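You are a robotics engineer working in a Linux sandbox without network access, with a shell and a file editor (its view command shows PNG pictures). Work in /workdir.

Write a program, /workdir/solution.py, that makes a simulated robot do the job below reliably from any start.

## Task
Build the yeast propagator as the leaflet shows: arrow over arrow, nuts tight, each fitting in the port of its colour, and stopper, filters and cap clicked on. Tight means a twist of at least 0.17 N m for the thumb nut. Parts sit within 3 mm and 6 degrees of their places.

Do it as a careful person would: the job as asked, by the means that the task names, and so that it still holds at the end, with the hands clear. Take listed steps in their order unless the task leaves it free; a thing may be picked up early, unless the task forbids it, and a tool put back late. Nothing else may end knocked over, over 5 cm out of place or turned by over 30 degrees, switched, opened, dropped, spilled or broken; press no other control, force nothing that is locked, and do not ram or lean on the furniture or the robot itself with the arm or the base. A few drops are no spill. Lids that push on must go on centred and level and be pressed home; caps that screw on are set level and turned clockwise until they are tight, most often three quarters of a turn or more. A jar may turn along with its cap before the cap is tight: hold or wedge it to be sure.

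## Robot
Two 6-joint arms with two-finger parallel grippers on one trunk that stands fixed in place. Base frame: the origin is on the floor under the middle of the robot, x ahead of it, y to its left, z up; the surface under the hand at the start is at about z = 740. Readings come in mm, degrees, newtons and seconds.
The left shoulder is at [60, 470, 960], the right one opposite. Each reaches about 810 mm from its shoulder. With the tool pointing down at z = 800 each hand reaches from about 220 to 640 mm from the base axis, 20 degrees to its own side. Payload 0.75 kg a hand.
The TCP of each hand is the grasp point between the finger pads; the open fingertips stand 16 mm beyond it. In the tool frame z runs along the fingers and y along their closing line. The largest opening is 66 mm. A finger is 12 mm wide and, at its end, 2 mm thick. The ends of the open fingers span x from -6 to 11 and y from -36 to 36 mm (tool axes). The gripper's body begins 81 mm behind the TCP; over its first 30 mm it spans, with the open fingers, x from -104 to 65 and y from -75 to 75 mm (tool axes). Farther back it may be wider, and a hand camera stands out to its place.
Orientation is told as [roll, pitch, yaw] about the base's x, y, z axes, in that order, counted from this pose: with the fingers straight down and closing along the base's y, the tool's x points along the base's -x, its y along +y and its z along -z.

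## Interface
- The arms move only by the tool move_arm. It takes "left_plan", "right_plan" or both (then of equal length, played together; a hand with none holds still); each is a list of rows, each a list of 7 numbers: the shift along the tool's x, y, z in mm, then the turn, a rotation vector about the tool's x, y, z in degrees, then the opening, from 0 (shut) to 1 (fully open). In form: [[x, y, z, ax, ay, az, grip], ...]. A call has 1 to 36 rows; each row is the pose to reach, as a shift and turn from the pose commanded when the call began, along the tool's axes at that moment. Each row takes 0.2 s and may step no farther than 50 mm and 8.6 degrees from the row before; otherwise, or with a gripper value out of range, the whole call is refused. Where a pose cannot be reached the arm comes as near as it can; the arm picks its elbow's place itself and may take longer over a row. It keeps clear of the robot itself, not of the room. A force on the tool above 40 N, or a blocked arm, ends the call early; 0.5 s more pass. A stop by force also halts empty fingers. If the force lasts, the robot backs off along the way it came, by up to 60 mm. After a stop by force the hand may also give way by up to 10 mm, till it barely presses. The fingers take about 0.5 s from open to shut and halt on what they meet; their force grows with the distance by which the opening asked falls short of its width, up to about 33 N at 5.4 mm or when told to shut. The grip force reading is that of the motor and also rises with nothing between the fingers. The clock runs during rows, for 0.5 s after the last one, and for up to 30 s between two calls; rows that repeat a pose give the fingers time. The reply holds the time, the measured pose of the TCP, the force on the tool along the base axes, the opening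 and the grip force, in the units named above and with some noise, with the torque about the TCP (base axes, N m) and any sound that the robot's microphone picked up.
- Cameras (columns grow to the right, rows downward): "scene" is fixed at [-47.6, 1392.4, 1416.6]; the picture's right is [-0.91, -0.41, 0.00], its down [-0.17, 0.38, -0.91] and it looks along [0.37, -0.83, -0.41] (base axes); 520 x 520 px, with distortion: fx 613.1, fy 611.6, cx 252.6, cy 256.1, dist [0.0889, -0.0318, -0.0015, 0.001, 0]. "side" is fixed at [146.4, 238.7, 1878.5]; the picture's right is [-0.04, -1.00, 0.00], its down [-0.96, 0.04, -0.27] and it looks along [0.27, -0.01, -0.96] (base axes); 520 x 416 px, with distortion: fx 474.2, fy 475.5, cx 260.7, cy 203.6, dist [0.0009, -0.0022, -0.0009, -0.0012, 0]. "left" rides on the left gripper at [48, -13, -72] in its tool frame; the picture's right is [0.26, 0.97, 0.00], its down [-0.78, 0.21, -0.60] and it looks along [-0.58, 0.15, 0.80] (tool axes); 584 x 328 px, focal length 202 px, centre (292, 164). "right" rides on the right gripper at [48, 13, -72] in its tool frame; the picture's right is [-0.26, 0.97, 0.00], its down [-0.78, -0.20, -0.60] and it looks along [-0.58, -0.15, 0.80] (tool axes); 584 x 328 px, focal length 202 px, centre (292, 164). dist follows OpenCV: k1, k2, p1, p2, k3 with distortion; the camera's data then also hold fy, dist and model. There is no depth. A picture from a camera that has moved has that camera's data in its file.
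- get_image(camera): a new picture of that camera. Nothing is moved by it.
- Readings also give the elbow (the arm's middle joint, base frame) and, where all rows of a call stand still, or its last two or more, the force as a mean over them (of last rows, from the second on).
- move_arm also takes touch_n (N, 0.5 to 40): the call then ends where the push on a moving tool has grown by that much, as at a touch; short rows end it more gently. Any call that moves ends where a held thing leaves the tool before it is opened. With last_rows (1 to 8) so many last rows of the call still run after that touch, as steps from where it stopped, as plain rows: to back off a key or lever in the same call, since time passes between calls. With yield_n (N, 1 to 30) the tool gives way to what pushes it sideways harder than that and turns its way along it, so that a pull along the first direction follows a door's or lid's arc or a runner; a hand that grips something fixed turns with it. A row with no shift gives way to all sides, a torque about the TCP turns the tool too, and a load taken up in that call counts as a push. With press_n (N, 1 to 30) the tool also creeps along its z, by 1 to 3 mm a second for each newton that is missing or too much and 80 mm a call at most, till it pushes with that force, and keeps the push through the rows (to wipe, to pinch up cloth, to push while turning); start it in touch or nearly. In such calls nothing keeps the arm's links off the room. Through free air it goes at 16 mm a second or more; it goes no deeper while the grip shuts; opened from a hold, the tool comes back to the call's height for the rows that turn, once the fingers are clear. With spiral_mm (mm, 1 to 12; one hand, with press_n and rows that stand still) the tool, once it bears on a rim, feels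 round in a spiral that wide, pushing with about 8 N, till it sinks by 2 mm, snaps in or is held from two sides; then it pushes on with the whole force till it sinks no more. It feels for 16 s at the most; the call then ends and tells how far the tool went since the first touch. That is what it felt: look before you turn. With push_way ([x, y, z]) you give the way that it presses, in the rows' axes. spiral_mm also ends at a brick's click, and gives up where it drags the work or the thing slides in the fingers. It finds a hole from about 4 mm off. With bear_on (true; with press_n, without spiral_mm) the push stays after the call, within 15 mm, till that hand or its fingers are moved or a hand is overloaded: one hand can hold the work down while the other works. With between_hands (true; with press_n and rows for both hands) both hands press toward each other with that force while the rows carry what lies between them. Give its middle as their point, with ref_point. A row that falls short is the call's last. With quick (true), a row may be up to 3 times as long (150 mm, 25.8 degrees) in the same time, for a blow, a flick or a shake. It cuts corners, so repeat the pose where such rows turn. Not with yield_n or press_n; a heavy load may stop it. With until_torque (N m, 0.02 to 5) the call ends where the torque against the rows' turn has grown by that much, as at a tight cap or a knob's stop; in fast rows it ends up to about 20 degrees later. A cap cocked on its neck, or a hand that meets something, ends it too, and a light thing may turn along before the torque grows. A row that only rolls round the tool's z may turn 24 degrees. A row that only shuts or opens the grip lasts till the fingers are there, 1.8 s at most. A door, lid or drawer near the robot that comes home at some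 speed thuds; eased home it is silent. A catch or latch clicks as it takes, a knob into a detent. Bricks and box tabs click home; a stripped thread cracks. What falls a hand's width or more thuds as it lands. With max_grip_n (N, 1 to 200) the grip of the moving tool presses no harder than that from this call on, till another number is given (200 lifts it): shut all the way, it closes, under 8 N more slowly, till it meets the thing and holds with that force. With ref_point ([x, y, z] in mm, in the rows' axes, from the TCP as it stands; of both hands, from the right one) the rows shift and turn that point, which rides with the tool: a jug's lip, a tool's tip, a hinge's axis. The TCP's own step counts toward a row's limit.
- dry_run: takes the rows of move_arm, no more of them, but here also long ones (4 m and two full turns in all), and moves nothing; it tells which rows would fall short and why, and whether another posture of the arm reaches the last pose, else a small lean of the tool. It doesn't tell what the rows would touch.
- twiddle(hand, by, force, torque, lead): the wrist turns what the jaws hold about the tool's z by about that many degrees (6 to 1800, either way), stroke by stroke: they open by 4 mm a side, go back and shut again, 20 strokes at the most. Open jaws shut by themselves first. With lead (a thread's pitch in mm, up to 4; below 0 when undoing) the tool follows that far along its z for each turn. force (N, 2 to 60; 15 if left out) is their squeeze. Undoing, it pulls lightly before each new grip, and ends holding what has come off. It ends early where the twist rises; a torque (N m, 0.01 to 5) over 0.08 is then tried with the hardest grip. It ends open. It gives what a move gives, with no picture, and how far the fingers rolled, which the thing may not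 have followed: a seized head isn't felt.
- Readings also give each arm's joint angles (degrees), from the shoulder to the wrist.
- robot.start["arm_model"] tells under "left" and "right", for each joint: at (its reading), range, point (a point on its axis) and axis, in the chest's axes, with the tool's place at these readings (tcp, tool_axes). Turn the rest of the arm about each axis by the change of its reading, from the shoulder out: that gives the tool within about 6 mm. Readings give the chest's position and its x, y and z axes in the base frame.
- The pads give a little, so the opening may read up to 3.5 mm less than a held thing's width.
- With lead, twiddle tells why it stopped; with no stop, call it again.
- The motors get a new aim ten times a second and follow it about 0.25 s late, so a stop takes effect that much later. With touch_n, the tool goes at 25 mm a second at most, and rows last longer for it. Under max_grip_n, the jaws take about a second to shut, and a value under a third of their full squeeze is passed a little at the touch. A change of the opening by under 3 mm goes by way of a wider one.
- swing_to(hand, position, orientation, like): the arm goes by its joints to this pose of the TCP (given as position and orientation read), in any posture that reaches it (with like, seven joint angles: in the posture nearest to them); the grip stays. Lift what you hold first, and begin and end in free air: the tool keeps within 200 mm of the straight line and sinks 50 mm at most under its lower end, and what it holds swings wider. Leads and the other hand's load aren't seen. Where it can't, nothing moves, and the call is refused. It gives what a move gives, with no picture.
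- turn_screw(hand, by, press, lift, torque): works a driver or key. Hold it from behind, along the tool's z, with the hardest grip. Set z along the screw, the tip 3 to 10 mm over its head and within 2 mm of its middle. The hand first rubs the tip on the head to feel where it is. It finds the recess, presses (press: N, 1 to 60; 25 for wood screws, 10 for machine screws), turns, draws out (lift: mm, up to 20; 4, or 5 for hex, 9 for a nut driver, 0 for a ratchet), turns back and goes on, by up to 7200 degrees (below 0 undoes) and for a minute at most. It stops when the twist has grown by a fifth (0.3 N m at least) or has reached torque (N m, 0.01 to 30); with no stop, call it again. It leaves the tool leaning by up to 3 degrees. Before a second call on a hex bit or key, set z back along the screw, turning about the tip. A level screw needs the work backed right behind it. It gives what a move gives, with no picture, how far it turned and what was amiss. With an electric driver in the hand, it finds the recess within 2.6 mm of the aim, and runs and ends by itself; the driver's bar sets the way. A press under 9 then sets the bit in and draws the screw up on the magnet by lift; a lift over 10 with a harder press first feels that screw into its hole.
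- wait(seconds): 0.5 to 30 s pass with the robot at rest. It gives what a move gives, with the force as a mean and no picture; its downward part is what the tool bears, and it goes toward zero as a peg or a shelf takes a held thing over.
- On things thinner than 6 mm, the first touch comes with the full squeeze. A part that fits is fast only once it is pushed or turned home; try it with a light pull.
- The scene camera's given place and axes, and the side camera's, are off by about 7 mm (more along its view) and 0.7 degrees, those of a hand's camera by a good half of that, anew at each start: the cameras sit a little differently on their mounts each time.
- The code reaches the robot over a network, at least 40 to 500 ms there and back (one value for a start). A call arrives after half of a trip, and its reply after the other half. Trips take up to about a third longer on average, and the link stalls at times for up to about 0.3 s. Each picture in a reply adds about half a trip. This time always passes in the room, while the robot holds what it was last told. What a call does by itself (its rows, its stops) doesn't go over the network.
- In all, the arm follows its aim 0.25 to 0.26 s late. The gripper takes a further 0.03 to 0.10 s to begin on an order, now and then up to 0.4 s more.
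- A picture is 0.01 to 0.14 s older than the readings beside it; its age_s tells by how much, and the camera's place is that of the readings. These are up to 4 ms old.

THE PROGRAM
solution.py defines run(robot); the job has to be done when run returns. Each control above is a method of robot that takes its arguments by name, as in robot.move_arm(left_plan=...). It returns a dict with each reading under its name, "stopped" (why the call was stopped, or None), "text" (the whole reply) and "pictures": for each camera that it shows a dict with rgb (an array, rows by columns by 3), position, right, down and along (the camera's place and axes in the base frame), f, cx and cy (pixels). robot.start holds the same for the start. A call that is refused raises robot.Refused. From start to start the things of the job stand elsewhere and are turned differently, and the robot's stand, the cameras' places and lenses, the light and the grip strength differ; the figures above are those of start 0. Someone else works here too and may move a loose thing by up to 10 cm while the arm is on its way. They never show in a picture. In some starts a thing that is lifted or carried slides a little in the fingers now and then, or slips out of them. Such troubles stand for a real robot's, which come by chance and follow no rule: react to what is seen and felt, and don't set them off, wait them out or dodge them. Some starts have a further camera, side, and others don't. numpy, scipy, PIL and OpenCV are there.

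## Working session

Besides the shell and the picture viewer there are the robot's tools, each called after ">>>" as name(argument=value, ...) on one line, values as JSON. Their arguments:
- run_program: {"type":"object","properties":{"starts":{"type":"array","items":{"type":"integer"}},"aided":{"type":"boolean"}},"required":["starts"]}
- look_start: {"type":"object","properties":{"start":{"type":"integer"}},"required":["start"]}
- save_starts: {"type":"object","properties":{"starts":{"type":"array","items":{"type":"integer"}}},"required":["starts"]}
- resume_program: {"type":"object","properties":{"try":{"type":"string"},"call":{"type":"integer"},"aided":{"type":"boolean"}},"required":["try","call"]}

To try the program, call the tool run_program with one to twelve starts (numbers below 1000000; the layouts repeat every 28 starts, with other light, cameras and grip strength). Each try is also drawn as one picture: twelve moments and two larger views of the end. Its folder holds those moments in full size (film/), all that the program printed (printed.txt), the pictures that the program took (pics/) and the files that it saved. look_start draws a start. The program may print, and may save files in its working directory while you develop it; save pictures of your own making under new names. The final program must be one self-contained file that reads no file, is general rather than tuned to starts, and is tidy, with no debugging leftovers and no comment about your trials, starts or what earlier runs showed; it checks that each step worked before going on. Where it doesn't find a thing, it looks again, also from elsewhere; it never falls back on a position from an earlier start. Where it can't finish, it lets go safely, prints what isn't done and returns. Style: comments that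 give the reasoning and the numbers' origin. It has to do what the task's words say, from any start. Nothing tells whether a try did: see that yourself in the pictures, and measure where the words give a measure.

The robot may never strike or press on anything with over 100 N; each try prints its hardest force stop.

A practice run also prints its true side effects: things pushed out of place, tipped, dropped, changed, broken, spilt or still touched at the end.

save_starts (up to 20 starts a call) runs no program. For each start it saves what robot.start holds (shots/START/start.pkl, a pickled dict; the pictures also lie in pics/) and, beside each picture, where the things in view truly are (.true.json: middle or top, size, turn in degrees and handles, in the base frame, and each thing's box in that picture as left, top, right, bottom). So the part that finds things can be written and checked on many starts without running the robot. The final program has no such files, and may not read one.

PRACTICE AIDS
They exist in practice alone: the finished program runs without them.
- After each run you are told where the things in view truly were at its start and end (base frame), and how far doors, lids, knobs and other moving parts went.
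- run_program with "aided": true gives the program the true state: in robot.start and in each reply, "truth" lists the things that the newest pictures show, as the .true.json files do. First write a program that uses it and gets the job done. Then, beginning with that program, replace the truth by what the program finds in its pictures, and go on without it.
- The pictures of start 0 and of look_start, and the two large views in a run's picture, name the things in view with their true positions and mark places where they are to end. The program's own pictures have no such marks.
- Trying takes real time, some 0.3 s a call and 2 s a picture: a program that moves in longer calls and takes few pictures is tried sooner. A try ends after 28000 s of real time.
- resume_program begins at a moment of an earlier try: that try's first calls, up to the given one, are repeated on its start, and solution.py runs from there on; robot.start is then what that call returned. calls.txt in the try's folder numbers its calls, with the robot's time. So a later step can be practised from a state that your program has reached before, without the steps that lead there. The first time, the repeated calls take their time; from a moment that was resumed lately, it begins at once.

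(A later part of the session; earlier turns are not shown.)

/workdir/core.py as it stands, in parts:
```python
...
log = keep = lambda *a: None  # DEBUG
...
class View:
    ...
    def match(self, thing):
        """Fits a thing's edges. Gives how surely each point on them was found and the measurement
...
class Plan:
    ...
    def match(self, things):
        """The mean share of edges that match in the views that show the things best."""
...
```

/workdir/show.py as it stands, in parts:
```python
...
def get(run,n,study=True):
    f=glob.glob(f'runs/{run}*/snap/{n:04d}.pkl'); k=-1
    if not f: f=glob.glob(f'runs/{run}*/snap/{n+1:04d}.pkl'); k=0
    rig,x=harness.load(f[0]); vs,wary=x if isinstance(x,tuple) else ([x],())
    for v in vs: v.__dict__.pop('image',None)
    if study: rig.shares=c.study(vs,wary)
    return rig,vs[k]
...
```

>>> run_program(starts=[52,53,54,55,56,57,58,59,60,61,62,63], aided=true)

```text
start 52: the program ran to its end; ended at 326 s after 208 calls; force stops 0; side effects: none; picture: runs/043_start52/film.png
truly, at the start (base frame, mm): propagator stand middle [526.0, 242.0, 821.0], turned -91.0 degrees; culture vessel middle [334.0, 337.0, 792.0], turned -87.0 degrees; baffle cage middle [338.0, 159.0, 782.0], turned -86.0 degrees; impeller middle [303.0, 14.0, 754.0], turned -114.0 degrees; impeller middle [304.0, -136.0, 754.0], turned -116.0 degrees; vessel gasket middle [340.0, 610.0, 746.0], turned -104.0 degrees; head plate middle [557.0, 538.0, 754.0], turned -90.0 degrees; acidity probe middle [600.0, 17.0, 820.0], turned -98.0 degrees; oxygen probe middle [594.0, -28.0, 820.0], turned -98.0 degrees; temperature probe middle [587.0, -74.0, 820.0], turned -98.0 degrees; air pipe middle [581.0, -119.0,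 815.0], turned -98.0 degrees; sample pipe middle [574.0, -165.0, 815.0], turned -98.0 degrees; exhaust condenser middle [567.0, -211.0, 867.0], turned -98.0 degrees; thumb nut middle [377.0, 3.0, 752.0], turned 22.0 degrees; thumb nut middle [386.0, -51.0, 752.0], turned 39.0 degrees; thumb nut middle [380.0, -130.0, 752.0], turned 21.0 degrees
truly, at the end (base frame, mm): propagator stand middle [526.0, 242.0, 821.0], turned -91.0 degrees; culture vessel middle [527.0, 243.0, 826.0], turned -98.0 degrees; baffle cage middle [527.0, 243.0, 821.0], turned -92.0 degrees; impeller middle [303.0, 14.0, 754.0], turned -114.0 degrees; impeller middle [304.0, -136.0, 754.0], turned -116.0 degrees; vessel gasket middle [526.0, 243.0, 877.0], turned -165.0 degrees; head plate middle [526.0, 242.0, 897.0], turned -92.0 degrees; acidity probe middle [600.0, 17.0, 820.0], turned -98.0 degrees; oxygen probe middle [594.0, -28.0, 820.0], turned -98.0 degrees; temperature probe middle [587.0, -74.0, 820.0], turned -98.0 degrees; air pipe middle [486.0, 77.0, 747.0], turned -70.0 degrees; sample pipe middle [574.0, -165.0, 815.0], turned -98.0 degrees; exhaust condenser middle [567.0, -211.0, 867.0], turned -98.0 degrees; thumb nut middle [377.0, 3.0, 752.0], turned 22.0 degrees; thumb nut middle [386.0, -51.0, 752.0], turned 39.0 degrees; thumb nut middle [380.0, -130.0, 752.0], turned 21.0 degrees
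                  ~~~~~~~~~^^^
AttributeError: Can't get local object 'get.<locals>.stop'

start 53: the program ran to its end; ended at 303 s after 222 calls; force stops 0; side effects: none; picture: runs/043_start53/film.png
truly, at the start (base frame, mm): propagator stand middle [490.0, 150.0, 821.0], turned -90.0 degrees; culture vessel middle [335.0, 351.0, 792.0], turned -90.0 degrees; baffle cage middle [356.0, -26.0, 782.0], turned -95.0 degrees; impeller middle [336.0, -156.0, 754.0], turned -90.0 degrees; impeller middle [315.0, -244.0, 754.0], turned -110.0 degrees; vessel gasket middle [344.0, 530.0, 746.0], turned -93.0 degrees; head plate middle [542.0, 479.0, 754.0], turned -95.0 degrees; acidity probe middle [590.0, -55.0, 820.0], turned -78.0 degrees; oxygen probe middle [600.0, -100.0, 820.0], turned -78.0 degrees; temperature probe middle [609.0, -145.0, 820.0], turned -78.0 degrees; air pipe middle [618.0, -190.0, 815.0], turned -78.0 degrees; sample pipe middle [628.0, -235.0, 815.0], turned -78.0 degrees; exhaust condenser middle [637.0, -280.0, 867.0], turned -78.0 degrees; thumb nut middle [424.0, -141.0, 752.0], turned 1.0 degrees; thumb nut middle [399.0, -203.0, 752.0], turned -4.0 degrees; thumb nut middle [487.0, -289.0, 752.0], turned -6.0 degrees
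truly, at the end (base frame, mm): propagator stand middle [490.0, 150.0, 821.0], turned -90.0 degrees; culture vessel middle [489.0, 149.0, 826.0], turned -109.0 degrees; baffle cage middle [489.0, 149.0, 821.0], turned -89.0 degrees; impeller middle [336.0, -156.0, 754.0], turned -90.0 degrees; impeller middle [315.0, -244.0, 754.0], turned -110.0 degrees; vessel gasket middle [490.0, 150.0, 877.0], turned -144.0 degrees; head plate middle [491.0, 149.0, 897.0], turned -90.0 degrees; acidity probe middle [590.0, -55.0, 820.0], turned -78.0 degrees; oxygen probe middle [600.0, -100.0, 820.0], turned -78.0 degrees; temperature probe middle [609.0, -145.0, 820.0], turned -78.0 degrees; air pipe middle [618.0, -190.0, 815.0], turned -78.0 degrees; sample pipe middle [371.0, 28.0, 747.0], turned -23.0 degrees; exhaust condenser middle [637.0, -280.0, 867.0], turned -78.0 degrees; thumb nut middle [424.0, -141.0, 752.0], turned 1.0 degrees; thumb nut middle [399.0, -203.0, 752.0], turned -4.0 degrees; thumb nut middle [487.0, -289.0, 752.0], turned -6.0 degrees
                  ~~~~~~~~~^^^
AttributeError: Can't get local object 'get.<locals>.stop'

start 54: the program ran to its end; ended at 317 s after 206 calls; force stops 0; side effects: none; picture: runs/043_start54/film.png
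truly, at the start (base frame, mm): propagator stand middle [530.0, 141.0, 821.0], turned -82.0 degrees; culture vessel middle [331.0, 211.0, 792.0], turned -90.0 degrees; baffle cage middle [327.0, -7.0, 782.0], turned -90.0 degrees; impeller middle [301.0, -124.0, 754.0], turned -67.0 degrees; impeller middle [283.0, -229.0, 754.0], turned -88.0 degrees; vessel gasket middle [327.0, 448.0, 746.0], turned -95.0 degrees; head plate middle [553.0, 405.0, 754.0], turned -96.0 degrees; acidity probe middle [679.0, -50.0, 820.0], turned -112.0 degrees; oxygen probe middle [662.0, -93.0, 820.0], turned -112.0 degrees; temperature probe middle [645.0, -135.0, 820.0], turned -112.0 degrees; air pipe middle [628.0, -178.0, 815.0], turned -112.0 degrees; sample pipe middle [611.0, -221.0, 815.0], turned -112.0 degrees; exhaust condenser middle [594.0, -264.0, 867.0], turned -112.0 degrees; thumb nut middle [378.0, -114.0, 752.0], turned 3.0 degrees; thumb nut middle [514.0, -166.0, 752.0], turned -26.0 degrees; thumb nut middle [400.0, -229.0, 752.0], turned -35.0 degrees
truly, at the end (base frame, mm): propagator stand middle [530.0, 141.0, 821.0], turned -82.0 degrees; culture vessel middle [530.0, 141.0, 826.0], turned -113.0 degrees; baffle cage middle [531.0, 140.0, 821.0], turned -82.0 degrees; impeller middle [301.0, -125.0, 754.0], turned -67.0 degrees; impeller middle [283.0, -229.0, 754.0], turned -88.0 degrees; vessel gasket middle [530.0, 140.0, 877.0], turned -108.0 degrees; head plate middle [530.0, 140.0, 897.0], turned -82.0 degrees; acidity probe middle [357.0, -80.0, 748.0], turned 9.0 degrees; oxygen probe middle [663.0, -94.0, 820.0], turned -113.0 degrees; temperature probe middle [645.0, -135.0, 820.0], turned -112.0 degrees; air pipe middle [628.0, -178.0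, 815.0], turned -112.0 degrees; sample pipe middle [611.0, -221.0, 815.0], turned -112.0 degrees; exhaust condenser middle [594.0, -264.0, 867.0], turned -112.0 degrees; thumb nut middle [385.0, -113.0, 752.0], turned -1.0 degrees; thumb nut middle [514.0, -166.0, 752.0], turned -26.0 degrees; thumb nut middle [400.0, -229.0, 752.0], turned -35.0 degrees
                  ~~~~~~~~~^^^
AttributeError: Can't get local object 'get.<locals>.stop'

start 55: the program ran to its end; ended at 337 s after 236 calls; force stops 0; side effects: none; picture: runs/043_start55/film.png
truly, at the start (base frame, mm): propagator stand middle [490.0, 150.0, 821.0], turned -90.0 degrees; culture vessel middle [328.0, 360.0, 792.0], turned -91.0 degrees; baffle cage middle [317.0, 36.0, 782.0], turned -89.0 degrees; impeller middle [314.0, -147.0, 754.0], turned -111.0 degrees; impeller middle [285.0, -239.0, 754.0], turned -86.0 degrees; vessel gasket middle [337.0, 543.0, 746.0], turned -88.0 degrees; head plate middle [546.0, 451.0, 754.0], turned -95.0 degrees; acidity probe middle [652.0, -63.0, 820.0], turned -99.0 degrees; oxygen probe middle [644.0, -108.0, 820.0], turned -99.0 degrees; temperature probe middle [636.0, -154.0, 820.0], turned -99.0 degrees; air pipe middle [629.0, -199.0, 815.0], turned -99.0 degrees; sample pipe middle [621.0, -244.0, 815.0], turned -99.0 degrees; exhaust condenser middle [614.0, -290.0, 867.0], turned -99.0 degrees; thumb nut middle [297.0, -60.0, 752.0], turned 3.0 degrees; thumb nut middle [412.0, -153.0, 752.0], turned -20.0 degrees; thumb nut middle [347.0, -267.0, 752.0], turned 6.0 degrees
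truly, at the end (base frame, mm): propagator stand middle [490.0, 150.0, 821.0], turned -90.0 degrees; culture vessel middle [490.0, 149.0, 826.0], turned -110.0 degrees; baffle cage middle [491.0, 149.0, 821.0], turned -90.0 degrees; impeller middle [314.0, -147.0, 754.0], turned -111.0 degrees; impeller middle [285.0, -239.0, 754.0], turned -86.0 degrees; vessel gasket middle [491.0, 150.0, 877.0], turned -117.0 degrees; head plate middle [491.0, 149.0, 897.0], turned -90.0 degrees; acidity probe middle [652.0, -63.0, 820.0], turned -99.0 degrees; oxygen probe middle [644.0, -108.0, 820.0], turned -99.0 degrees; temperature probe middle [636.0, -154.0, 820.0], turned -99.0 degrees; air pipe middle [293.0, 203.0, 747.0], turned 3.0 degrees; sample pipe middle [621.0, -244.0, 815.0], turned -99.0 degrees; exhaust condenser middle [614.0, -290.0, 867.0], turned -99.0 degrees; thumb nut middle [297.0, -60.0, 752.0], turned 3.0 degrees; thumb nut middle [412.0, -153.0, 752.0], turned -20.0 degrees; thumb nut middle [347.0, -267.0, 752.0], turned 6.0 degrees
                  ~~~~~~~~~^^^
AttributeError: Can't get local object 'get.<locals>.stop'

start 56: the program ran to its end; ended at 467 s after 265 calls; force stops 0; side effects: none; picture: runs/043_start56/film.png
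truly, at the start (base frame, mm): propagator stand middle [506.0, 259.0, 821.0], turned -90.0 degrees; culture vessel middle [353.0, 445.0, 792.0], turned -90.0 degrees; baffle cage middle [323.0, 101.0, 782.0], turned -88.0 degrees; impeller middle [338.0, -29.0, 754.0], turned -86.0 degrees; impeller middle [332.0, -107.0, 754.0], turned -102.0 degrees; vessel gasket middle [344.0, 644.0, 746.0], turned -73.0 degrees; head plate middle [559.0, 513.0, 754.0], turned -85.0 degrees; acidity probe middle [573.0, 93.0, 820.0], turned -77.0 degrees; oxygen probe middle [584.0, 48.0, 820.0], turned -77.0 degrees; temperature probe middle [594.0, 3.0, 820.0], turned -77.0 degrees; air pipe middle [604.0, -42.0, 815.0], turned -77.0 degrees; sample pipe middle [615.0, -87.0, 815.0], turned -77.0 degrees; exhaust condenser middle [625.0, -131.0, 867.0], turned -77.0 degrees; thumb nut middle [422.0, 12.0, 752.0], turned 7.0 degrees; thumb nut middle [422.0, -76.0, 752.0], turned -9.0 degrees; thumb nut middle [501.0, -220.0, 752.0], turned 8.0 degrees
truly, at the end (base frame, mm): propagator stand middle [506.0, 259.0, 821.0], turned -90.0 degrees; culture vessel middle [507.0, 259.0, 826.0], turned -119.0 degrees; baffle cage middle [507.0, 259.0, 821.0], turned -89.0 degrees; impeller middle [338.0, -29.0, 754.0], turned -86.0 degrees; impeller middle [332.0, -107.0, 754.0], turned -102.0 degrees; vessel gasket middle [506.0, 259.0, 877.0], turned -152.0 degrees; head plate middle [506.0, 258.0, 897.0], turned -90.0 degrees; acidity probe middle [573.0, 93.0, 820.0], turned -77.0 degrees; oxygen probe middle [584.0, 48.0, 820.0], turned -77.0 degrees; temperature probe middle [415.0, 152.0, 748.0], turned 52.0 degrees; air pipe middle [406.0, 114.0, 747.0], turned -178.0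 degrees; sample pipe middle [615.0, -87.0, 815.0], turned -77.0 degrees; exhaust condenser middle [625.0, -131.0, 867.0], turned -77.0 degrees; thumb nut middle [422.0, 12.0, 752.0], turned 7.0 degrees; thumb nut middle [422.0, -76.0, 752.0], turned -9.0 degrees; thumb nut middle [501.0, -220.0, 752.0], turned 8.0 degrees
the gasket is not where it was; trying again
FAILED2 the right arm was stopped: out of reach
                  ~~~~~~~~~^^^
AttributeError: Can't get local object 'get.<locals>.stop'

start 57: the program ran to its end; ended at 1038 s after 548 calls; force stops 0; side effects: none; picture: runs/043_start57/film.png
truly, at the start (base frame, mm): propagator stand middle [532.0, 326.0, 821.0], turned -86.0 degrees; culture vessel middle [370.0, 542.0, 792.0], turned -95.0 degrees; baffle cage middle [330.0, 179.0, 782.0], turned -79.0 degrees; impeller middle [316.0, 64.0, 754.0], turned -91.0 degrees; impeller middle [308.0, -6.0, 754.0], turned -91.0 degrees; vessel gasket middle [372.0, 726.0, 746.0], turned -85.0 degrees; head plate middle [559.0, 592.0, 754.0], turned -91.0 degrees; acidity probe middle [630.0, 150.0, 820.0], turned -100.0 degrees; oxygen probe middle [622.0, 105.0, 820.0], turned -100.0 degrees; temperature probe middle [613.0, 59.0, 820.0], turned -100.0 degrees; air pipe middle [605.0, 14.0, 815.0], turned -100.0 degrees; sample pipe middle [597.0, -31.0, 815.0], turned -100.0 degrees; exhaust condenser middle [588.0, -76.0, 867.0], turned -100.0 degrees; thumb nut middle [397.0, 54.0, 752.0], turned 1.0 degrees; thumb nut middle [509.0, 38.0, 752.0], turned -10.0 degrees; thumb nut middle [352.0, -68.0, 752.0], turned 24.0 degrees
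truly, at the end (base frame, mm): propagator stand middle [532.0, 326.0, 821.0], turned -86.0 degrees; culture vessel middle [532.0, 327.0, 826.0], turned -122.0 degrees; baffle cage middle [533.0, 326.0, 821.0], turned -86.0 degrees; impeller middle [410.0, 175.0, 754.0], turned -79.0 degrees; impeller middle [271.0, 26.0, 754.0], turned -103.0 degrees; vessel gasket middle [532.0, 326.0, 877.0], turned -130.0 degrees; head plate middle [532.0, 326.0, 897.0], turned -86.0 degrees; acidity probe middle [630.0, 150.0, 820.0], turned -101.0 degrees; oxygen probe middle [622.0, 105.0, 820.0], turned -101.0 degrees; temperature probe middle [613.0, 59.0, 820.0], turned -101.0 degrees; air pipe middle [605.0, 14.0, 815.0], turned -101.0 degrees; sample pipe middle [596.0, -31.0, 815.0], turned -101.0 degrees; exhaust condenser middle [588.0, -75.0, 867.0], turned -79.0 degrees; thumb nut middle [397.0, 54.0, 752.0], turned 1.0 degrees; thumb nut middle [361.0, 36.0, 752.0], turned -23.0 degrees; thumb nut middle [352.0, -68.0, 752.0], turned 24.0 degrees
the left arm was stopped: stopped in row 1 (left hand): the held thing left the tool; the commanded pose is now the measured one; trying again
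the condenser is not where it was; trying again
the condenser is not where it was; trying again
the condenser is not where it was; trying again
the condenser is not where it was; trying again
the condenser is not where it was; trying again
FAILED2 the condenser is not where it was
the air pipe is not where it was; trying again
the air pipe is not where it was; trying again
the air pipe is not where it was; trying again
the air pipe is not where it was; trying again
the air pipe is not where it was; trying again
FAILED2 the air pipe is not where it was
the sample pipe is not where it was; trying again
the sample pipe is not where it was; trying again
the sample pipe is not where it was; trying again
the sample pipe is not where it was; trying again
the sample pipe is not where it was; trying again
FAILED2 the sample pipe is not where it was

start 58: the program ran to its end; ended at 322 s after 204 calls; force stops 0; side effects: yp red on the floor; picture: runs/043_start58/film.png
truly, at the start (base frame, mm): propagator stand middle [524.0, 157.0, 821.0], turned -88.0 degrees; culture vessel middle [342.0, 353.0, 792.0], turned -88.0 degrees; baffle cage middle [314.0, 64.0, 782.0], turned -91.0 degrees; impeller middle [329.0, -150.0, 754.0], turned -124.0 degrees; impeller middle [315.0, -254.0, 754.0], turned -78.0 degrees; vessel gasket middle [331.0, 564.0, 746.0], turned -83.0 degrees; head plate middle [552.0, 470.0, 754.0], turned -86.0 degrees; acidity probe middle [606.0, -65.0, 820.0], turned -71.0 degrees; oxygen probe middle [621.0, -109.0, 820.0], turned -71.0 degrees; temperature probe middle [636.0, -152.0, 820.0], turned -71.0 degrees; air pipe middle [650.0, -196.0, 815.0], turned -71.0 degrees; sample pipe middle [665.0, -239.0, 815.0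], turned -71.0 degrees; exhaust condenser middle [680.0, -283.0, 867.0], turned -71.0 degrees; thumb nut middle [280.0, -58.0, 752.0], turned -1.0 degrees; thumb nut middle [342.0, -58.0, 752.0], turned -21.0 degrees; thumb nut middle [414.0, -185.0, 752.0], turned 22.0 degrees
truly, at the end (base frame, mm): propagator stand middle [524.0, 157.0, 821.0], turned -88.0 degrees; culture vessel middle [525.0, 158.0, 826.0], turned -86.0 degrees; baffle cage middle [525.0, 156.0, 821.0], turned -88.0 degrees; impeller middle [329.0, -150.0, 754.0], turned -124.0 degrees; impeller middle [315.0, -254.0, 754.0], turned -78.0 degrees; vessel gasket middle [525.0, 159.0, 877.0], turned -145.0 degrees; head plate middle [525.0, 156.0, 897.0], turned -88.0 degrees; acidity probe middle [-232.0, 337.0, 8.0], turned -105.0 degrees; oxygen probe middle [621.0, -109.0, 820.0], turned -71.0 degrees; temperature probe middle [636.0, -152.0, 820.0], turned -71.0 degrees; air pipe middle [650.0, -196.0, 815.0], turned -71.0 degrees; sample pipe middle [665.0, -239.0, 815.0], turned -71.0 degrees; exhaust condenser middle [680.0, -283.0, 867.0], turned -71.0 degrees; thumb nut middle [280.0, -58.0, 752.0], turned -1.0 degrees; thumb nut middle [342.0, -58.0, 752.0], turned -21.0 degrees; thumb nut middle [414.0, -185.0, 752.0], turned 22.0 degrees
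                  ~~~~~~~~~^^^
AttributeError: Can't get local object 'get.<locals>.stop'

start 59: the program ran to its end; ended at 360 s after 223 calls; force stops 0; side effects: none; picture: runs/043_start59/film.png
truly, at the start (base frame, mm): propagator stand middle [526.0, 255.0, 821.0], turned -90.0 degrees; culture vessel middle [354.0, 458.0, 792.0], turned -95.0 degrees; baffle cage middle [316.0, 182.0, 782.0], turned -91.0 degrees; impeller middle [402.0, 47.0, 754.0], turned -61.0 degrees; impeller middle [308.0, -56.0, 754.0], turned -92.0 degrees; vessel gasket middle [343.0, 645.0, 746.0], turned -84.0 degrees; head plate middle [554.0, 522.0, 754.0], turned -89.0 degrees; acidity probe middle [551.0, 26.0, 820.0], turned -60.0 degrees; oxygen probe middle [574.0, -14.0, 820.0], turned -60.0 degrees; temperature probe middle [596.0, -54.0, 820.0], turned -60.0 degrees; air pipe middle [619.0, -94.0, 815.0], turned -60.0 degrees; sample pipe middle [642.0, -134.0, 815.0], turned -60.0 degrees; exhaust condenser middle [664.0, -175.0, 867.0], turned -60.0 degrees; thumb nut middle [293.0, 84.0, 752.0], turned 31.0 degrees; thumb nut middle [430.0, -59.0, 752.0], turned 7.0 degrees; thumb nut middle [400.0, -197.0, 752.0], turned 11.0 degrees
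truly, at the end (base frame, mm): propagator stand middle [526.0, 255.0, 821.0], turned -90.0 degrees; culture vessel middle [526.0, 256.0, 826.0], turned -125.0 degrees; baffle cage middle [526.0, 255.0, 821.0], turned -90.0 degrees; impeller middle [402.0, 47.0, 754.0], turned -61.0 degrees; impeller middle [308.0, -56.0, 754.0], turned -92.0 degrees; vessel gasket middle [526.0, 257.0, 877.0], turned -136.0 degrees; head plate middle [526.0, 256.0, 897.0], turned -90.0 degrees; acidity probe middle [551.0, 26.0, 820.0], turned -60.0 degrees; oxygen probe middle [574.0, -14.0, 820.0], turned -60.0 degrees; temperature probe middle [459.0, 155.0, 807.0], turned -53.0 degrees; air pipe middle [619.0, -94.0, 815.0], turned -60.0 degrees; sample pipe middle [642.0, -134.0, 815.0], turned -60.0 degrees; exhaust condenser middle [664.0, -175.0, 867.0], turned -60.0 degrees; thumb nut middle [293.0, 84.0, 752.0], turned 31.0 degrees; thumb nut middle [430.0, -59.0, 752.0], turned 7.0 degrees; thumb nut middle [400.0, -197.0, 752.0], turned 11.0 degrees
                  ~~~~~~~~~^^^
AttributeError: Can't get local object 'get.<locals>.stop'

start 60: the program ran to its end; ended at 338 s after 214 calls; force stops 0; side effects: none; picture: runs/043_start60/film.png
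truly, at the start (base frame, mm): propagator stand middle [490.0, 250.0, 821.0], turned -90.0 degrees; culture vessel middle [347.0, 458.0, 792.0], turned -85.0 degrees; baffle cage middle [347.0, 80.0, 782.0], turned -90.0 degrees; impeller middle [298.0, -30.0, 754.0], turned -113.0 degrees; impeller middle [280.0, -135.0, 754.0], turned -90.0 degrees; vessel gasket middle [341.0, 664.0, 746.0], turned -85.0 degrees; head plate middle [537.0, 556.0, 754.0], turned -91.0 degrees; acidity probe middle [564.0, 88.0, 820.0], turned -86.0 degrees; oxygen probe middle [568.0, 42.0, 820.0], turned -86.0 degrees; temperature probe middle [571.0, -4.0, 820.0], turned -86.0 degrees; air pipe middle [575.0, -50.0, 815.0], turned -86.0 degrees; sample pipe middle [578.0, -96.0, 815.0], turned -86.0 degrees; exhaust condenser middle [582.0, -141.0, 867.0], turned -86.0 degrees; thumb nut middle [394.0, -45.0, 752.0], turned -2.0 degrees; thumb nut middle [337.0, -105.0, 752.0], turned 23.0 degrees; thumb nut middle [396.0, -135.0, 752.0], turned -29.0 degrees
truly, at the end (base frame, mm): propagator stand middle [490.0, 250.0, 821.0], turned -90.0 degrees; culture vessel middle [491.0, 250.0, 826.0], turned -114.0 degrees; baffle cage middle [491.0, 249.0, 821.0], turned -90.0 degrees; impeller middle [302.0, -45.0, 754.0], turned -115.0 degrees; impeller middle [280.0, -135.0, 754.0], turned -90.0 degrees; vessel gasket middle [490.0, 249.0, 877.0], turned -155.0 degrees; head plate middle [490.0, 250.0, 897.0], turned -90.0 degrees; acidity probe middle [564.0, 88.0, 820.0], turned -86.0 degrees; oxygen probe middle [568.0, 42.0, 820.0], turned -86.0 degrees; temperature probe middle [571.0, -4.0, 820.0], turned -86.0 degrees; air pipe middle [286.0, 26.0, 747.0], turned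 101.0 degrees; sample pipe middle [578.0, -96.0, 815.0], turned -86.0 degrees; exhaust condenser middle [582.0, -141.0, 867.0], turned -86.0 degrees; thumb nut middle [394.0, -45.0, 752.0], turned -2.0 degrees; thumb nut middle [337.0, -105.0, 752.0], turned 23.0 degrees; thumb nut middle [396.0, -135.0, 752.0], turned -29.0 degrees
the baffle cage is not where it was; trying again
                  ~~~~~~~~~^^^
AttributeError: Can't get local object 'get.<locals>.stop'

start 61: the program ran to its end; ended at 355 s after 219 calls; force stops 0; side effects: none; picture: runs/043_start61/film.png
truly, at the start (base frame, mm): propagator stand middle [527.0, 230.0, 821.0], turned -86.0 degrees; culture vessel middle [347.0, 458.0, 792.0], turned -97.0 degrees; baffle cage middle [333.0, 118.0, 782.0], turned -80.0 degrees; impeller middle [285.0, -53.0, 754.0], turned -98.0 degrees; impeller middle [332.0, -165.0, 754.0], turned -79.0 degrees; vessel gasket middle [331.0, 650.0, 746.0], turned -91.0 degrees; head plate middle [548.0, 535.0, 754.0], turned -93.0 degrees; acidity probe middle [607.0, 70.0, 820.0], turned -95.0 degrees; oxygen probe middle [603.0, 24.0, 820.0], turned -95.0 degrees; temperature probe middle [599.0, -22.0, 820.0], turned -95.0 degrees; air pipe middle [595.0, -68.0, 815.0], turned -95.0 degrees; sample pipe middle [591.0, -113.0, 815.0], turned -95.0 degrees; exhaust condenser middle [586.0, -159.0, 867.0], turned -95.0 degrees; thumb nut middle [367.0, -36.0, 752.0], turned -38.0 degrees; thumb nut middle [418.0, -10.0, 752.0], turned 15.0 degrees; thumb nut middle [407.0, -81.0, 752.0], turned 0.0 degrees
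truly, at the end (base frame, mm): propagator stand middle [527.0, 230.0, 821.0], turned -86.0 degrees; culture vessel middle [528.0, 231.0, 826.0], turned -123.0 degrees; baffle cage middle [528.0, 231.0, 821.0], turned -86.0 degrees; impeller middle [285.0, -53.0, 754.0], turned -98.0 degrees; impeller middle [332.0, -165.0, 754.0], turned -79.0 degrees; vessel gasket middle [528.0, 231.0, 877.0], turned -145.0 degrees; head plate middle [528.0, 230.0, 897.0], turned -86.0 degrees; acidity probe middle [607.0, 70.0, 820.0], turned -95.0 degrees; oxygen probe middle [603.0, 24.0, 820.0], turned -95.0 degrees; temperature probe middle [599.0, -22.0, 820.0], turned -95.0 degrees; air pipe middle [595.0, -68.0, 815.0], turned -95.0 degrees; sample pipe middle [397.0, 55.0, 747.0], turned -22.0 degrees; exhaust condenser middle [586.0, -159.0, 867.0], turned -95.0 degrees; thumb nut middle [367.0, -36.0, 752.0], turned -38.0 degrees; thumb nut middle [418.0, -10.0, 752.0], turned 15.0 degrees; thumb nut middle [407.0, -81.0, 752.0], turned 0.0 degrees
the gasket is not where it was; trying again
                  ~~~~~~~~~^^^
AttributeError: Can't get local object 'get.<locals>.stop'

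start 62: the program ran to its end; ended at 290 s after 217 calls; force stops 0; side effects: none; picture: runs/043_start62/film.png
truly, at the start (base frame, mm): propagator stand middle [537.0, 240.0, 821.0], turned -89.0 degrees; culture vessel middle [351.0, 445.0, 792.0], turned -97.0 degrees; baffle cage middle [353.0, 87.0, 782.0], turned -90.0 degrees; impeller middle [287.0, -39.0, 754.0], turned -84.0 degrees; impeller middle [302.0, -148.0, 754.0], turned -55.0 degrees; vessel gasket middle [357.0, 640.0, 746.0], turned -91.0 degrees; head plate middle [544.0, 549.0, 754.0], turned -87.0 degrees; acidity probe middle [561.0, 73.0, 820.0], turned -73.0 degrees; oxygen probe middle [575.0, 29.0, 820.0], turned -73.0 degrees; temperature probe middle [589.0, -15.0, 820.0], turned -73.0 degrees; air pipe middle [603.0, -59.0, 815.0], turned -73.0 degrees; sample pipe middle [616.0, -102.0, 815.0], turned -73.0 degrees; exhaust condenser middle [630.0, -146.0, 867.0], turned -73.0 degrees; thumb nut middle [386.0, -23.0, 752.0], turned 14.0 degrees; thumb nut middle [409.0, -90.0, 752.0], turned 6.0 degrees; thumb nut middle [490.0, -186.0, 752.0], turned 7.0 degrees
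truly, at the end (base frame, mm): propagator stand middle [537.0, 240.0, 821.0], turned -89.0 degrees; culture vessel middle [536.0, 239.0, 826.0], turned -125.0 degrees; baffle cage middle [537.0, 238.0, 821.0], turned -89.0 degrees; impeller middle [287.0, -39.0, 754.0], turned -84.0 degrees; impeller middle [302.0, -148.0, 754.0], turned -55.0 degrees; vessel gasket middle [536.0, 239.0, 877.0], turned -120.0 degrees; head plate middle [537.0, 240.0, 897.0], turned -89.0 degrees; acidity probe middle [446.0, 58.0, 748.0], turned -78.0 degrees; oxygen probe middle [575.0, 29.0, 820.0], turned -73.0 degrees; temperature probe middle [589.0, -15.0, 820.0], turned -73.0 degrees; air pipe middle [603.0, -59.0, 815.0], turned -73.0 degrees; sample pipe middle [616.0, -102.0, 815.0], turned -73.0 degrees; exhaust condenser middle [630.0, -146.0, 867.0], turned -73.0 degrees; thumb nut middle [386.0, -23.0, 752.0], turned 14.0 degrees; thumb nut middle [409.0, -90.0, 752.0], turned 6.0 degrees; thumb nut middle [490.0, -186.0, 752.0], turned 7.0 degrees
                  ~~~~~~~~~^^^
AttributeError: Can't get local object 'get.<locals>.stop'

start 63: the program ran to its end; ended at 329 s after 244 calls; force stops 1, the hardest at 40 N; side effects: none; picture: runs/043_start63/film.png
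truly, at the start (base frame, mm): propagator stand middle [490.0, 150.0, 821.0], turned -90.0 degrees; culture vessel middle [341.0, 338.0, 792.0], turned -92.0 degrees; baffle cage middle [347.0, -20.0, 782.0], turned -90.0 degrees; impeller middle [309.0, -135.0, 754.0], turned -108.0 degrees; impeller middle [309.0, -224.0, 754.0], turned -72.0 degrees; vessel gasket middle [328.0, 544.0, 746.0], turned -91.0 degrees; head plate middle [547.0, 435.0, 754.0], turned -83.0 degrees; acidity probe middle [656.0, -35.0, 820.0], turned -102.0 degrees; oxygen probe middle [647.0, -80.0, 820.0], turned -102.0 degrees; temperature probe middle [637.0, -125.0, 820.0], turned -102.0 degrees; air pipe middle [628.0, -170.0, 815.0], turned -102.0 degrees; sample pipe middle [618.0, -215.0, 815.0], turned -102.0 degrees; exhaust condenser middle [609.0, -260.0, 867.0], turned -102.0 degrees; thumb nut middle [390.0, -146.0, 752.0], turned 1.0 degrees; thumb nut middle [368.0, -201.0, 752.0], turned 17.0 degrees; thumb nut middle [353.0, -290.0, 752.0], turned -31.0 degrees
truly, at the end (base frame, mm): propagator stand middle [490.0, 150.0, 821.0], turned -90.0 degrees; culture vessel middle [491.0, 150.0, 826.0], turned -112.0 degrees; baffle cage middle [490.0, 149.0, 821.0], turned -90.0 degrees; impeller middle [309.0, -135.0, 754.0], turned -108.0 degrees; impeller middle [309.0, -224.0, 754.0], turned -72.0 degrees; vessel gasket middle [491.0, 149.0, 877.0], turned -143.0 degrees; head plate middle [490.0, 150.0, 897.0], turned -90.0 degrees; acidity probe middle [656.0, -35.0, 820.0], turned -102.0 degrees; oxygen probe middle [394.0, 66.0, 771.0], turned -49.0 degrees; temperature probe middle [637.0, -125.0, 820.0], turned -102.0 degrees; air pipe middle [627.0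, -170.0, 815.0], turned -102.0 degrees; sample pipe middle [618.0, -215.0, 815.0], turned -102.0 degrees; exhaust condenser middle [609.0, -260.0, 867.0], turned -102.0 degrees; thumb nut middle [390.0, -146.0, 752.0], turned 1.0 degrees; thumb nut middle [368.0, -201.0, 752.0], turned 17.0 degrees; air filter middle [477.0, -13.0, 756.0], turned -94.0 degrees
the left arm was stopped: stopped (left hand): the force on the tool passed its limit at 40 N (the readings are from after the stop); the commanded pose is now the measured one; trying again
                  ~~~~~~~~~^^^
AttributeError: Can't get local object 'get.<locals>.stop'
```

```bash
cd /workdir; n=$(grep -m1 "choose left condenser" runs/043_start57/log.txt | awk '{print $1}'); ./lg 043_start57 $n $((n+42)) | grep -v " off \[.*F \[.*\]$" | cut -c1-170 | head -50; echo; n=$(grep -m1 "TROUBLE" runs/043_start63/log.txt | awk '{print $1}'); ./lg 043_start63 $((n-6)) $((n+1)) | cut -c1-220; echo; grep -m1 -B4 "FAILED2" runs/043_start56/log.txt | cut -c1-200
```

```text
 210 choose left condenser [inf inf inf inf]
 210 travel left 0 20 26
 211 choose left condenser [3.72 7.77]
 211 choose right condenser [3.88 4.58]
 211 travel left 0 20 28
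 216 look l condenser:0.43
 216 travel left 0 6 8
 218 look l condenser:0.41
 218 TROUBLE Trouble('the condenser is not where it was')
 221 choose left condenser [inf inf inf inf]
 221 travel left 0 20 50
 226 choose left condenser [3.4 6.41]
 226 choose right condenser [.08]
 226 travel right 0 20 50
 231 look r 
 231 TROUBLE Trouble('the condenser is not where it was')
 234 travel right 0 20 50
 238 choose left condenser [inf inf inf inf]
 238 choose left condenser [3.4 6.41]
 238 choose right condenser [.08]
 238 travel right 0 20 50
 243 look r 
 243 TROUBLE Trouble('the condenser is not where it was')
 246 travel right 0 20 50
 250 choose left condenser [inf inf inf inf]
 250 choose left condenser [3.41 6.41]
 250 choose right condenser [.08]
 250 travel right 0 20 50

 75 down left off [.95 .16 3.13] [-.16 -.43 -.19] F [2.7 .8 9.4] run [.97 .94 1.91 -2. -2.71 2.07] [-. . -15.1] [-1.6 .6 .]
 75 OFFSET vessel [-1.47 -.25 2.61] [.08 .45 -.19] w 4.2
 77 down left off [.44 -.02 3.12] [-.33 -.26 .22] F [-.2 .3 7.7] run [.98 .94 1.91 -2. -2.71 2.07] [-. . -15.1] [-1.6 .6 .]
 77 OFFSET vessel [-1.24 .47 2.86] [.27 .32 .22] w 4.2
 79 down left off [1.42 -.06 3.11] [-.16 -.43 -.2] F [2.9 -.1 12.0] run [.98 .94 1.91 -2. -2.71 2.07] [-. . -15.1] [-1.6 .6 .]
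 79 OFFSET vessel [-1.96 -.11 2.6] [.08 .45 -.2] w 4.2
 81 TEXT swing_to stopped (left hand): the force on the tool passed its limit at 40 N (the readings are from after the stop); the commanded pose is now the measured one
 81 TROUBLE Trouble('the left arm was stopped: stopped (left hand): the force on the tool passed its limit at 40 N (the readings are from after the stop); the commanded pose is now the measured one')

 221 follow right [ 442.77  114.78 1049.88] off [ 1.2   0.01 -2.21] way [ 1 -1  1 -1  1  1] miss [-0.08  0.23 -0.14 -0.77  0.19  0.4 ] F [4.00 6.70 -4.40]
 227 DROP air pipe [444.17 110.02 925.37]
 228 TEXT move_arm heard: thud
 230 TEXT move_arm right hand out of reach, approached as far as the arm can: row 2 (row 2: the arm can't take that pose from this posture; short by 7.0 mm and 1.0 degrees)
 230 FAILED2 the right arm was stopped: out of reach
```

```bash
cd /workdir && ./lg 043_start57 190 209 | grep -v " off \[.*F \[.*\]$" | cut -c1-190 | tail -22; echo; ./lg 043_start63 60 74 | grep -v " off \[.*F \[.*\]$" | cut -c1-150;  ./lg 043_start63 82 100 | grep -v " off \[.*F \[.*\]$" | cut -c1-130 | head -12
```

```text
 202 PECK head plate 0 [-.29 -.65] -3.22 lean .14 F -3.1
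 204 look lr head plate:0.82 gasket:0.35
 205 OFFSET head plate [.38 -.62 -.11] [-.05 -.37 -.03] w 27.8
 209 look lr head plate:0.85
 209 OFFSET head plate [.43 -.23 -.08] [-.11 .06 -.06] w 36.7
 209 CHECKPOINT head plate t 332.6 real 275
 209 CHECKPOINT body t 332.6 real 275
 209 travel right 0 20 50

 70 PECK vessel 0 [-.09 -.18] -4.49 lean .09 F -1.9
 72 look lr vessel:0.62
 73 OFFSET vessel [-.81 .35 2.61] [.11 -.06 -.09] w 4.2
 84 seat vessel .01
 84 travel left 0 9 9
 85 watch 160
 85 travel right 0 20 50
 88 look lr stand:0.68 vessel:0.66
 92 look lr stand:0.69 vessel:0.63
 99 PECK vessel 0 [.16 1.38] -5.59 lean .19 F -1.8
```

```bash
cd /workdir && n=$(grep -m1 "TROUBLE" runs/043_start57/log.txt | awk '{print $1}'); ./lg 043_start57 $((n-8)) $((n+24)) | grep -v " off \[.*F \[.*\]$" | cut -c1-170 | head -24; echo; ./lg 043_start57 218 226 | grep -v " off \[.*F \[.*\]$"| cut -c1-170; grep -h "locate rack\|locate cond" runs/043_start57/log.txt | cut -c1-150 | head -5; python show.py 043_start57 216,218,231 s=1 cols=2
```

```text
 120 look l gasket:0.94
 120 travel left 0 14 16
 122 look l gasket:0.96
 125 closed left gasket 10.9 32.8 at [1.27 63.08 -.76]
 127 look l gasket:0.09
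 127 CHECKPOINT gasket t 212.0 real 175
 127 seat gasket 11.55
 127 travel left 952.94 14 16
 128 TEXT move_arm stopped in row 1 (left hand): the held thing left the tool; the commanded pose is now the measured one
 128 TROUBLE Trouble('the left arm was stopped: stopped in row 1 (left hand): the held thing left the tool; the commanded pose is now the measured one')
 132 travel right 0 20 50
 133 travel left 0 20 50
 135 travel left 0 20 50
 137 travel left 0 20 50
 139 locate gasket [[.93 .88]]
 139 CHECKPOINT gasket t 239.6 real 190
 139 choose left gasket [4.89 4.19 5.91 5.21]
 139 travel left 0 20 50
 141 look l gasket:0.96
 141 travel left 0 14 16
 143 look l gasket:0.96
 148 closed left gasket 10.5 32.8 at [-1.95 62.79 -.95]
 150 look l gasket:0.81
 150 CHECKPOINT gasket t 257.1 real 201

 218 look l condenser:0.41
 218 TROUBLE Trouble('the condenser is not where it was')
 221 choose left condenser [inf inf inf inf]
 221 travel left 0 20 50
 226 choose left condenser [3.4 6.41]
 226 choose right condenser [.08]
 226 travel right 0 20 50
  42 locate rack [[0.87 0.75] [0.66 0.63] [0.63 0.72]]
```

View /workdir/v/a.png

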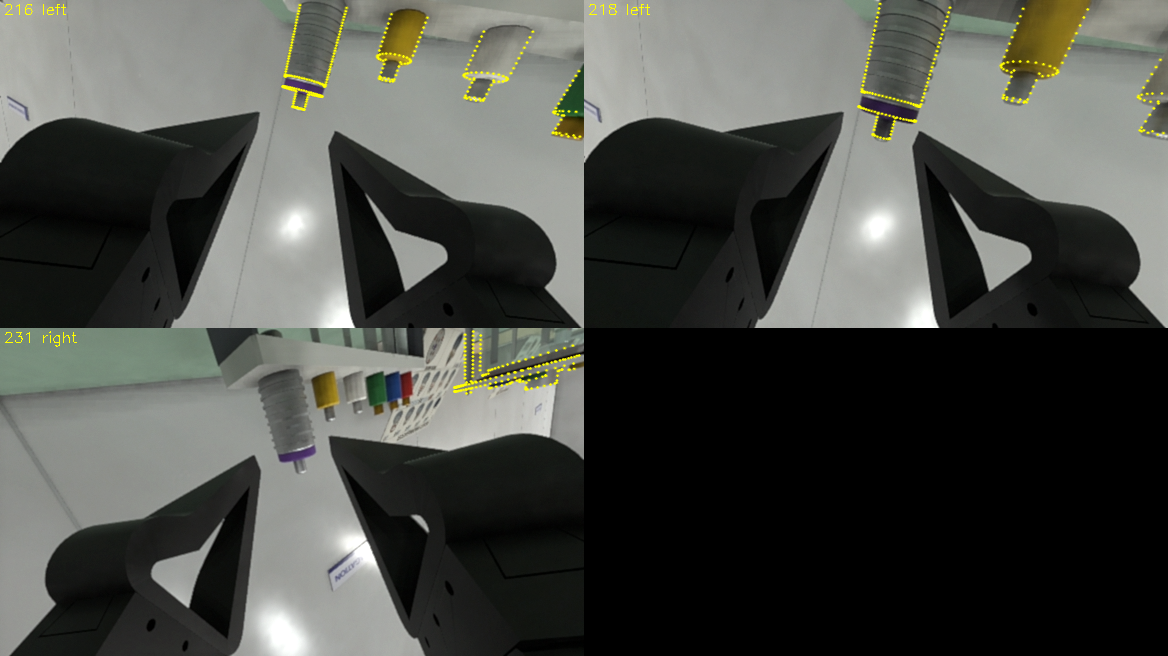

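```bash
cd /workdir && python - <<'E'
import glob,re,collections,numpy as np
D=collections.defaultdict(list)
for f in glob.glob('runs/041_*/log.txt')+glob.glob('runs/039_*/log.txt'):
    for l in open(f):
        m=re.match(r'\s*\d+ look (\w+) (.*)',l)
        if m:
            for n,s in re.findall(r'([a-z][a-z 0-9]*?):(\d\.\d\d)',m[2]):
                n=re.sub(r' \d','',n.strip())
                if len(re.findall(':',m[2]))==1 or n=='condenser': D[n,m[1]].append(float(s))
for k,v in sorted(D.items()):
    if np.percentile(v,3)<0.56: print(k,len(v),np.percentile(v,[0,3,10,50]).round(2))
E
grep -h "look r condenser" runs/041_*/log.txt | awk '{printf "%s ",$4}' | sed 's/condenser://g'
```

```text
('condenser', 'l') 2 [0.38 0.38 0.38 0.39]
('condenser', 'lr') 195 [0.32 0.5  0.61 0.72]
('condenser', 'r') 84 [0.33 0.37 0.63 0.71]
0.52 0.44 0.66 0.66 0.73 0.80 0.73 0.78 0.72 0.80 0.73 0.78 0.75 0.73 0.70 0.74 0.53 0.61 0.67 0.70 0.70 0.75 0.69 0.66 0.76 0.66 0.69 0.65 0.71 0.79 0.71 0.74 0.72 0.82 0.73 0.80 0.69 0.69 0.68 0.68 0.69 0.69 0.64 0.67 
```

```bash
cd /workdir && grep -h -B1 "is not where it was" runs/04[13]_*/log.txt runs/039*/log.txt | grep look | cut -c6-60 | sort | uniq | tr '\n' ';'; cat > t45.py <<'E'
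import harness,core as c,numpy as np,glob,re
from core import *
from show import get
cases=[('043_start57',216),('043_start57',218)]
for f in sorted(glob.glob('runs/041_*/log.txt')):
    for l in open(f):
        m=re.match(r'\s*(\d+) look r condenser:(\S+)',l)
        if m and float(m[2])<.62: cases.append((f.split('/')[1],int(m[1])))
for run,n in cases:
    rig,v=get(run,n); th=rig.parts['condenser']; hit=v.match(th)[0]; _,px,miss,sure,_,_=v.last; num=v.debug_points[1]
    print(run,n,hit.mean().round(2),[(int(k),int((num==k).sum()),round(float(sure[num==k].mean()),2),round(float(np.median(miss[num==k])),1),round(float(hit[num==k].mean()),2)) for k in np.unique(num)])
E
python t45.py
```

```text
look l ;look l baffle cage:0.06;look l baffle cage:0.14;look l condenser:0.41;look l gasket:0.05;look l gasket:0.11;look l impeller 1:0.04;look l nut 2:0.03;look l vessel:0.07;look r ;look r cap:0.04;look r impeller 1:0.03;043_start57 216 0.44 [(2, 26, 0.88, -0.8, 0.42), (3, 29, 0.87, 1.2, 0.34), (4, 48, 0.92, -0.4, 0.4), (5, 30, 0.77, 1.0, 0.17), (6, 17, 0.89, -0.3, 0.85), (7, 6, 0.96, 0.5, 0.96), (8, 6, 0.97, 0.1, 0.97)]
043_start57 218 0.41 [(2, 22, 0.93, -1.3, 0.42), (3, 25, 0.78, 0.1, 0.59), (4, 30, 0.62, 0.2, 0.25), (5, 35, 0.39, 0.2, 0.17), (6, 11, 0.98, 0.8, 0.71), (7, 6, 0.92, 0.6, 0.92), (8, 6, 0.92, -0.2, 0.83)]
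041_start52 1202 0.49 [(0, 2, 0.5, 0.4, 0.0), (2, 29, 0.92, 0.2, 0.73), (3, 29, 0.92, 0.4, 0.58), (4, 29, 0.88, 1.6, 0.27), (5, 28, 0.69, -0.4, 0.23), (6, 11, 0.87, 0.7, 0.64), (7, 5, 0.79, -0.0, 0.79), (8, 5, 0.87, 0.0, 0.87)]
041_start52 1204 0.44 [(0, 2, 0.01, -1.1, 0.01), (1, 2, 0.97, -1.2, 0.49), (2, 29, 0.92, 0.5, 0.54), (3, 29, 0.86, -0.0, 0.49), (4, 29, 0.65, -0.2, 0.36), (5, 27, 0.79, 0.1, 0.41), (6, 11, 0.67, 0.3, 0.38), (7, 3, 0.66, -0.0, 0.66), (8, 3, 0.68, 0.2, 0.33)]
041_start56 1096 0.52 [(2, 29, 0.93, -0.0, 0.58), (3, 29, 0.95, 0.2, 0.62), (4, 29, 0.99, 1.4, 0.37), (5, 28, 0.73, 0.9, 0.29), (6, 11, 0.93, 0.0, 0.76), (7, 5, 0.96, 0.2, 0.96), (8, 5, 0.9, 0.1, 0.76)]
041_start56 1098 0.62 [(2, 29, 0.88, 0.2, 0.57), (3, 29, 0.89, -0.2, 0.67), (4, 28, 0.99, 0.4, 0.78), (5, 26, 0.89, 0.7, 0.41), (6, 11, 0.9, -0.1, 0.61), (7, 3, 0.89, 0.1, 0.89), (8, 3, 0.82, 0.5, 0.82)]
```

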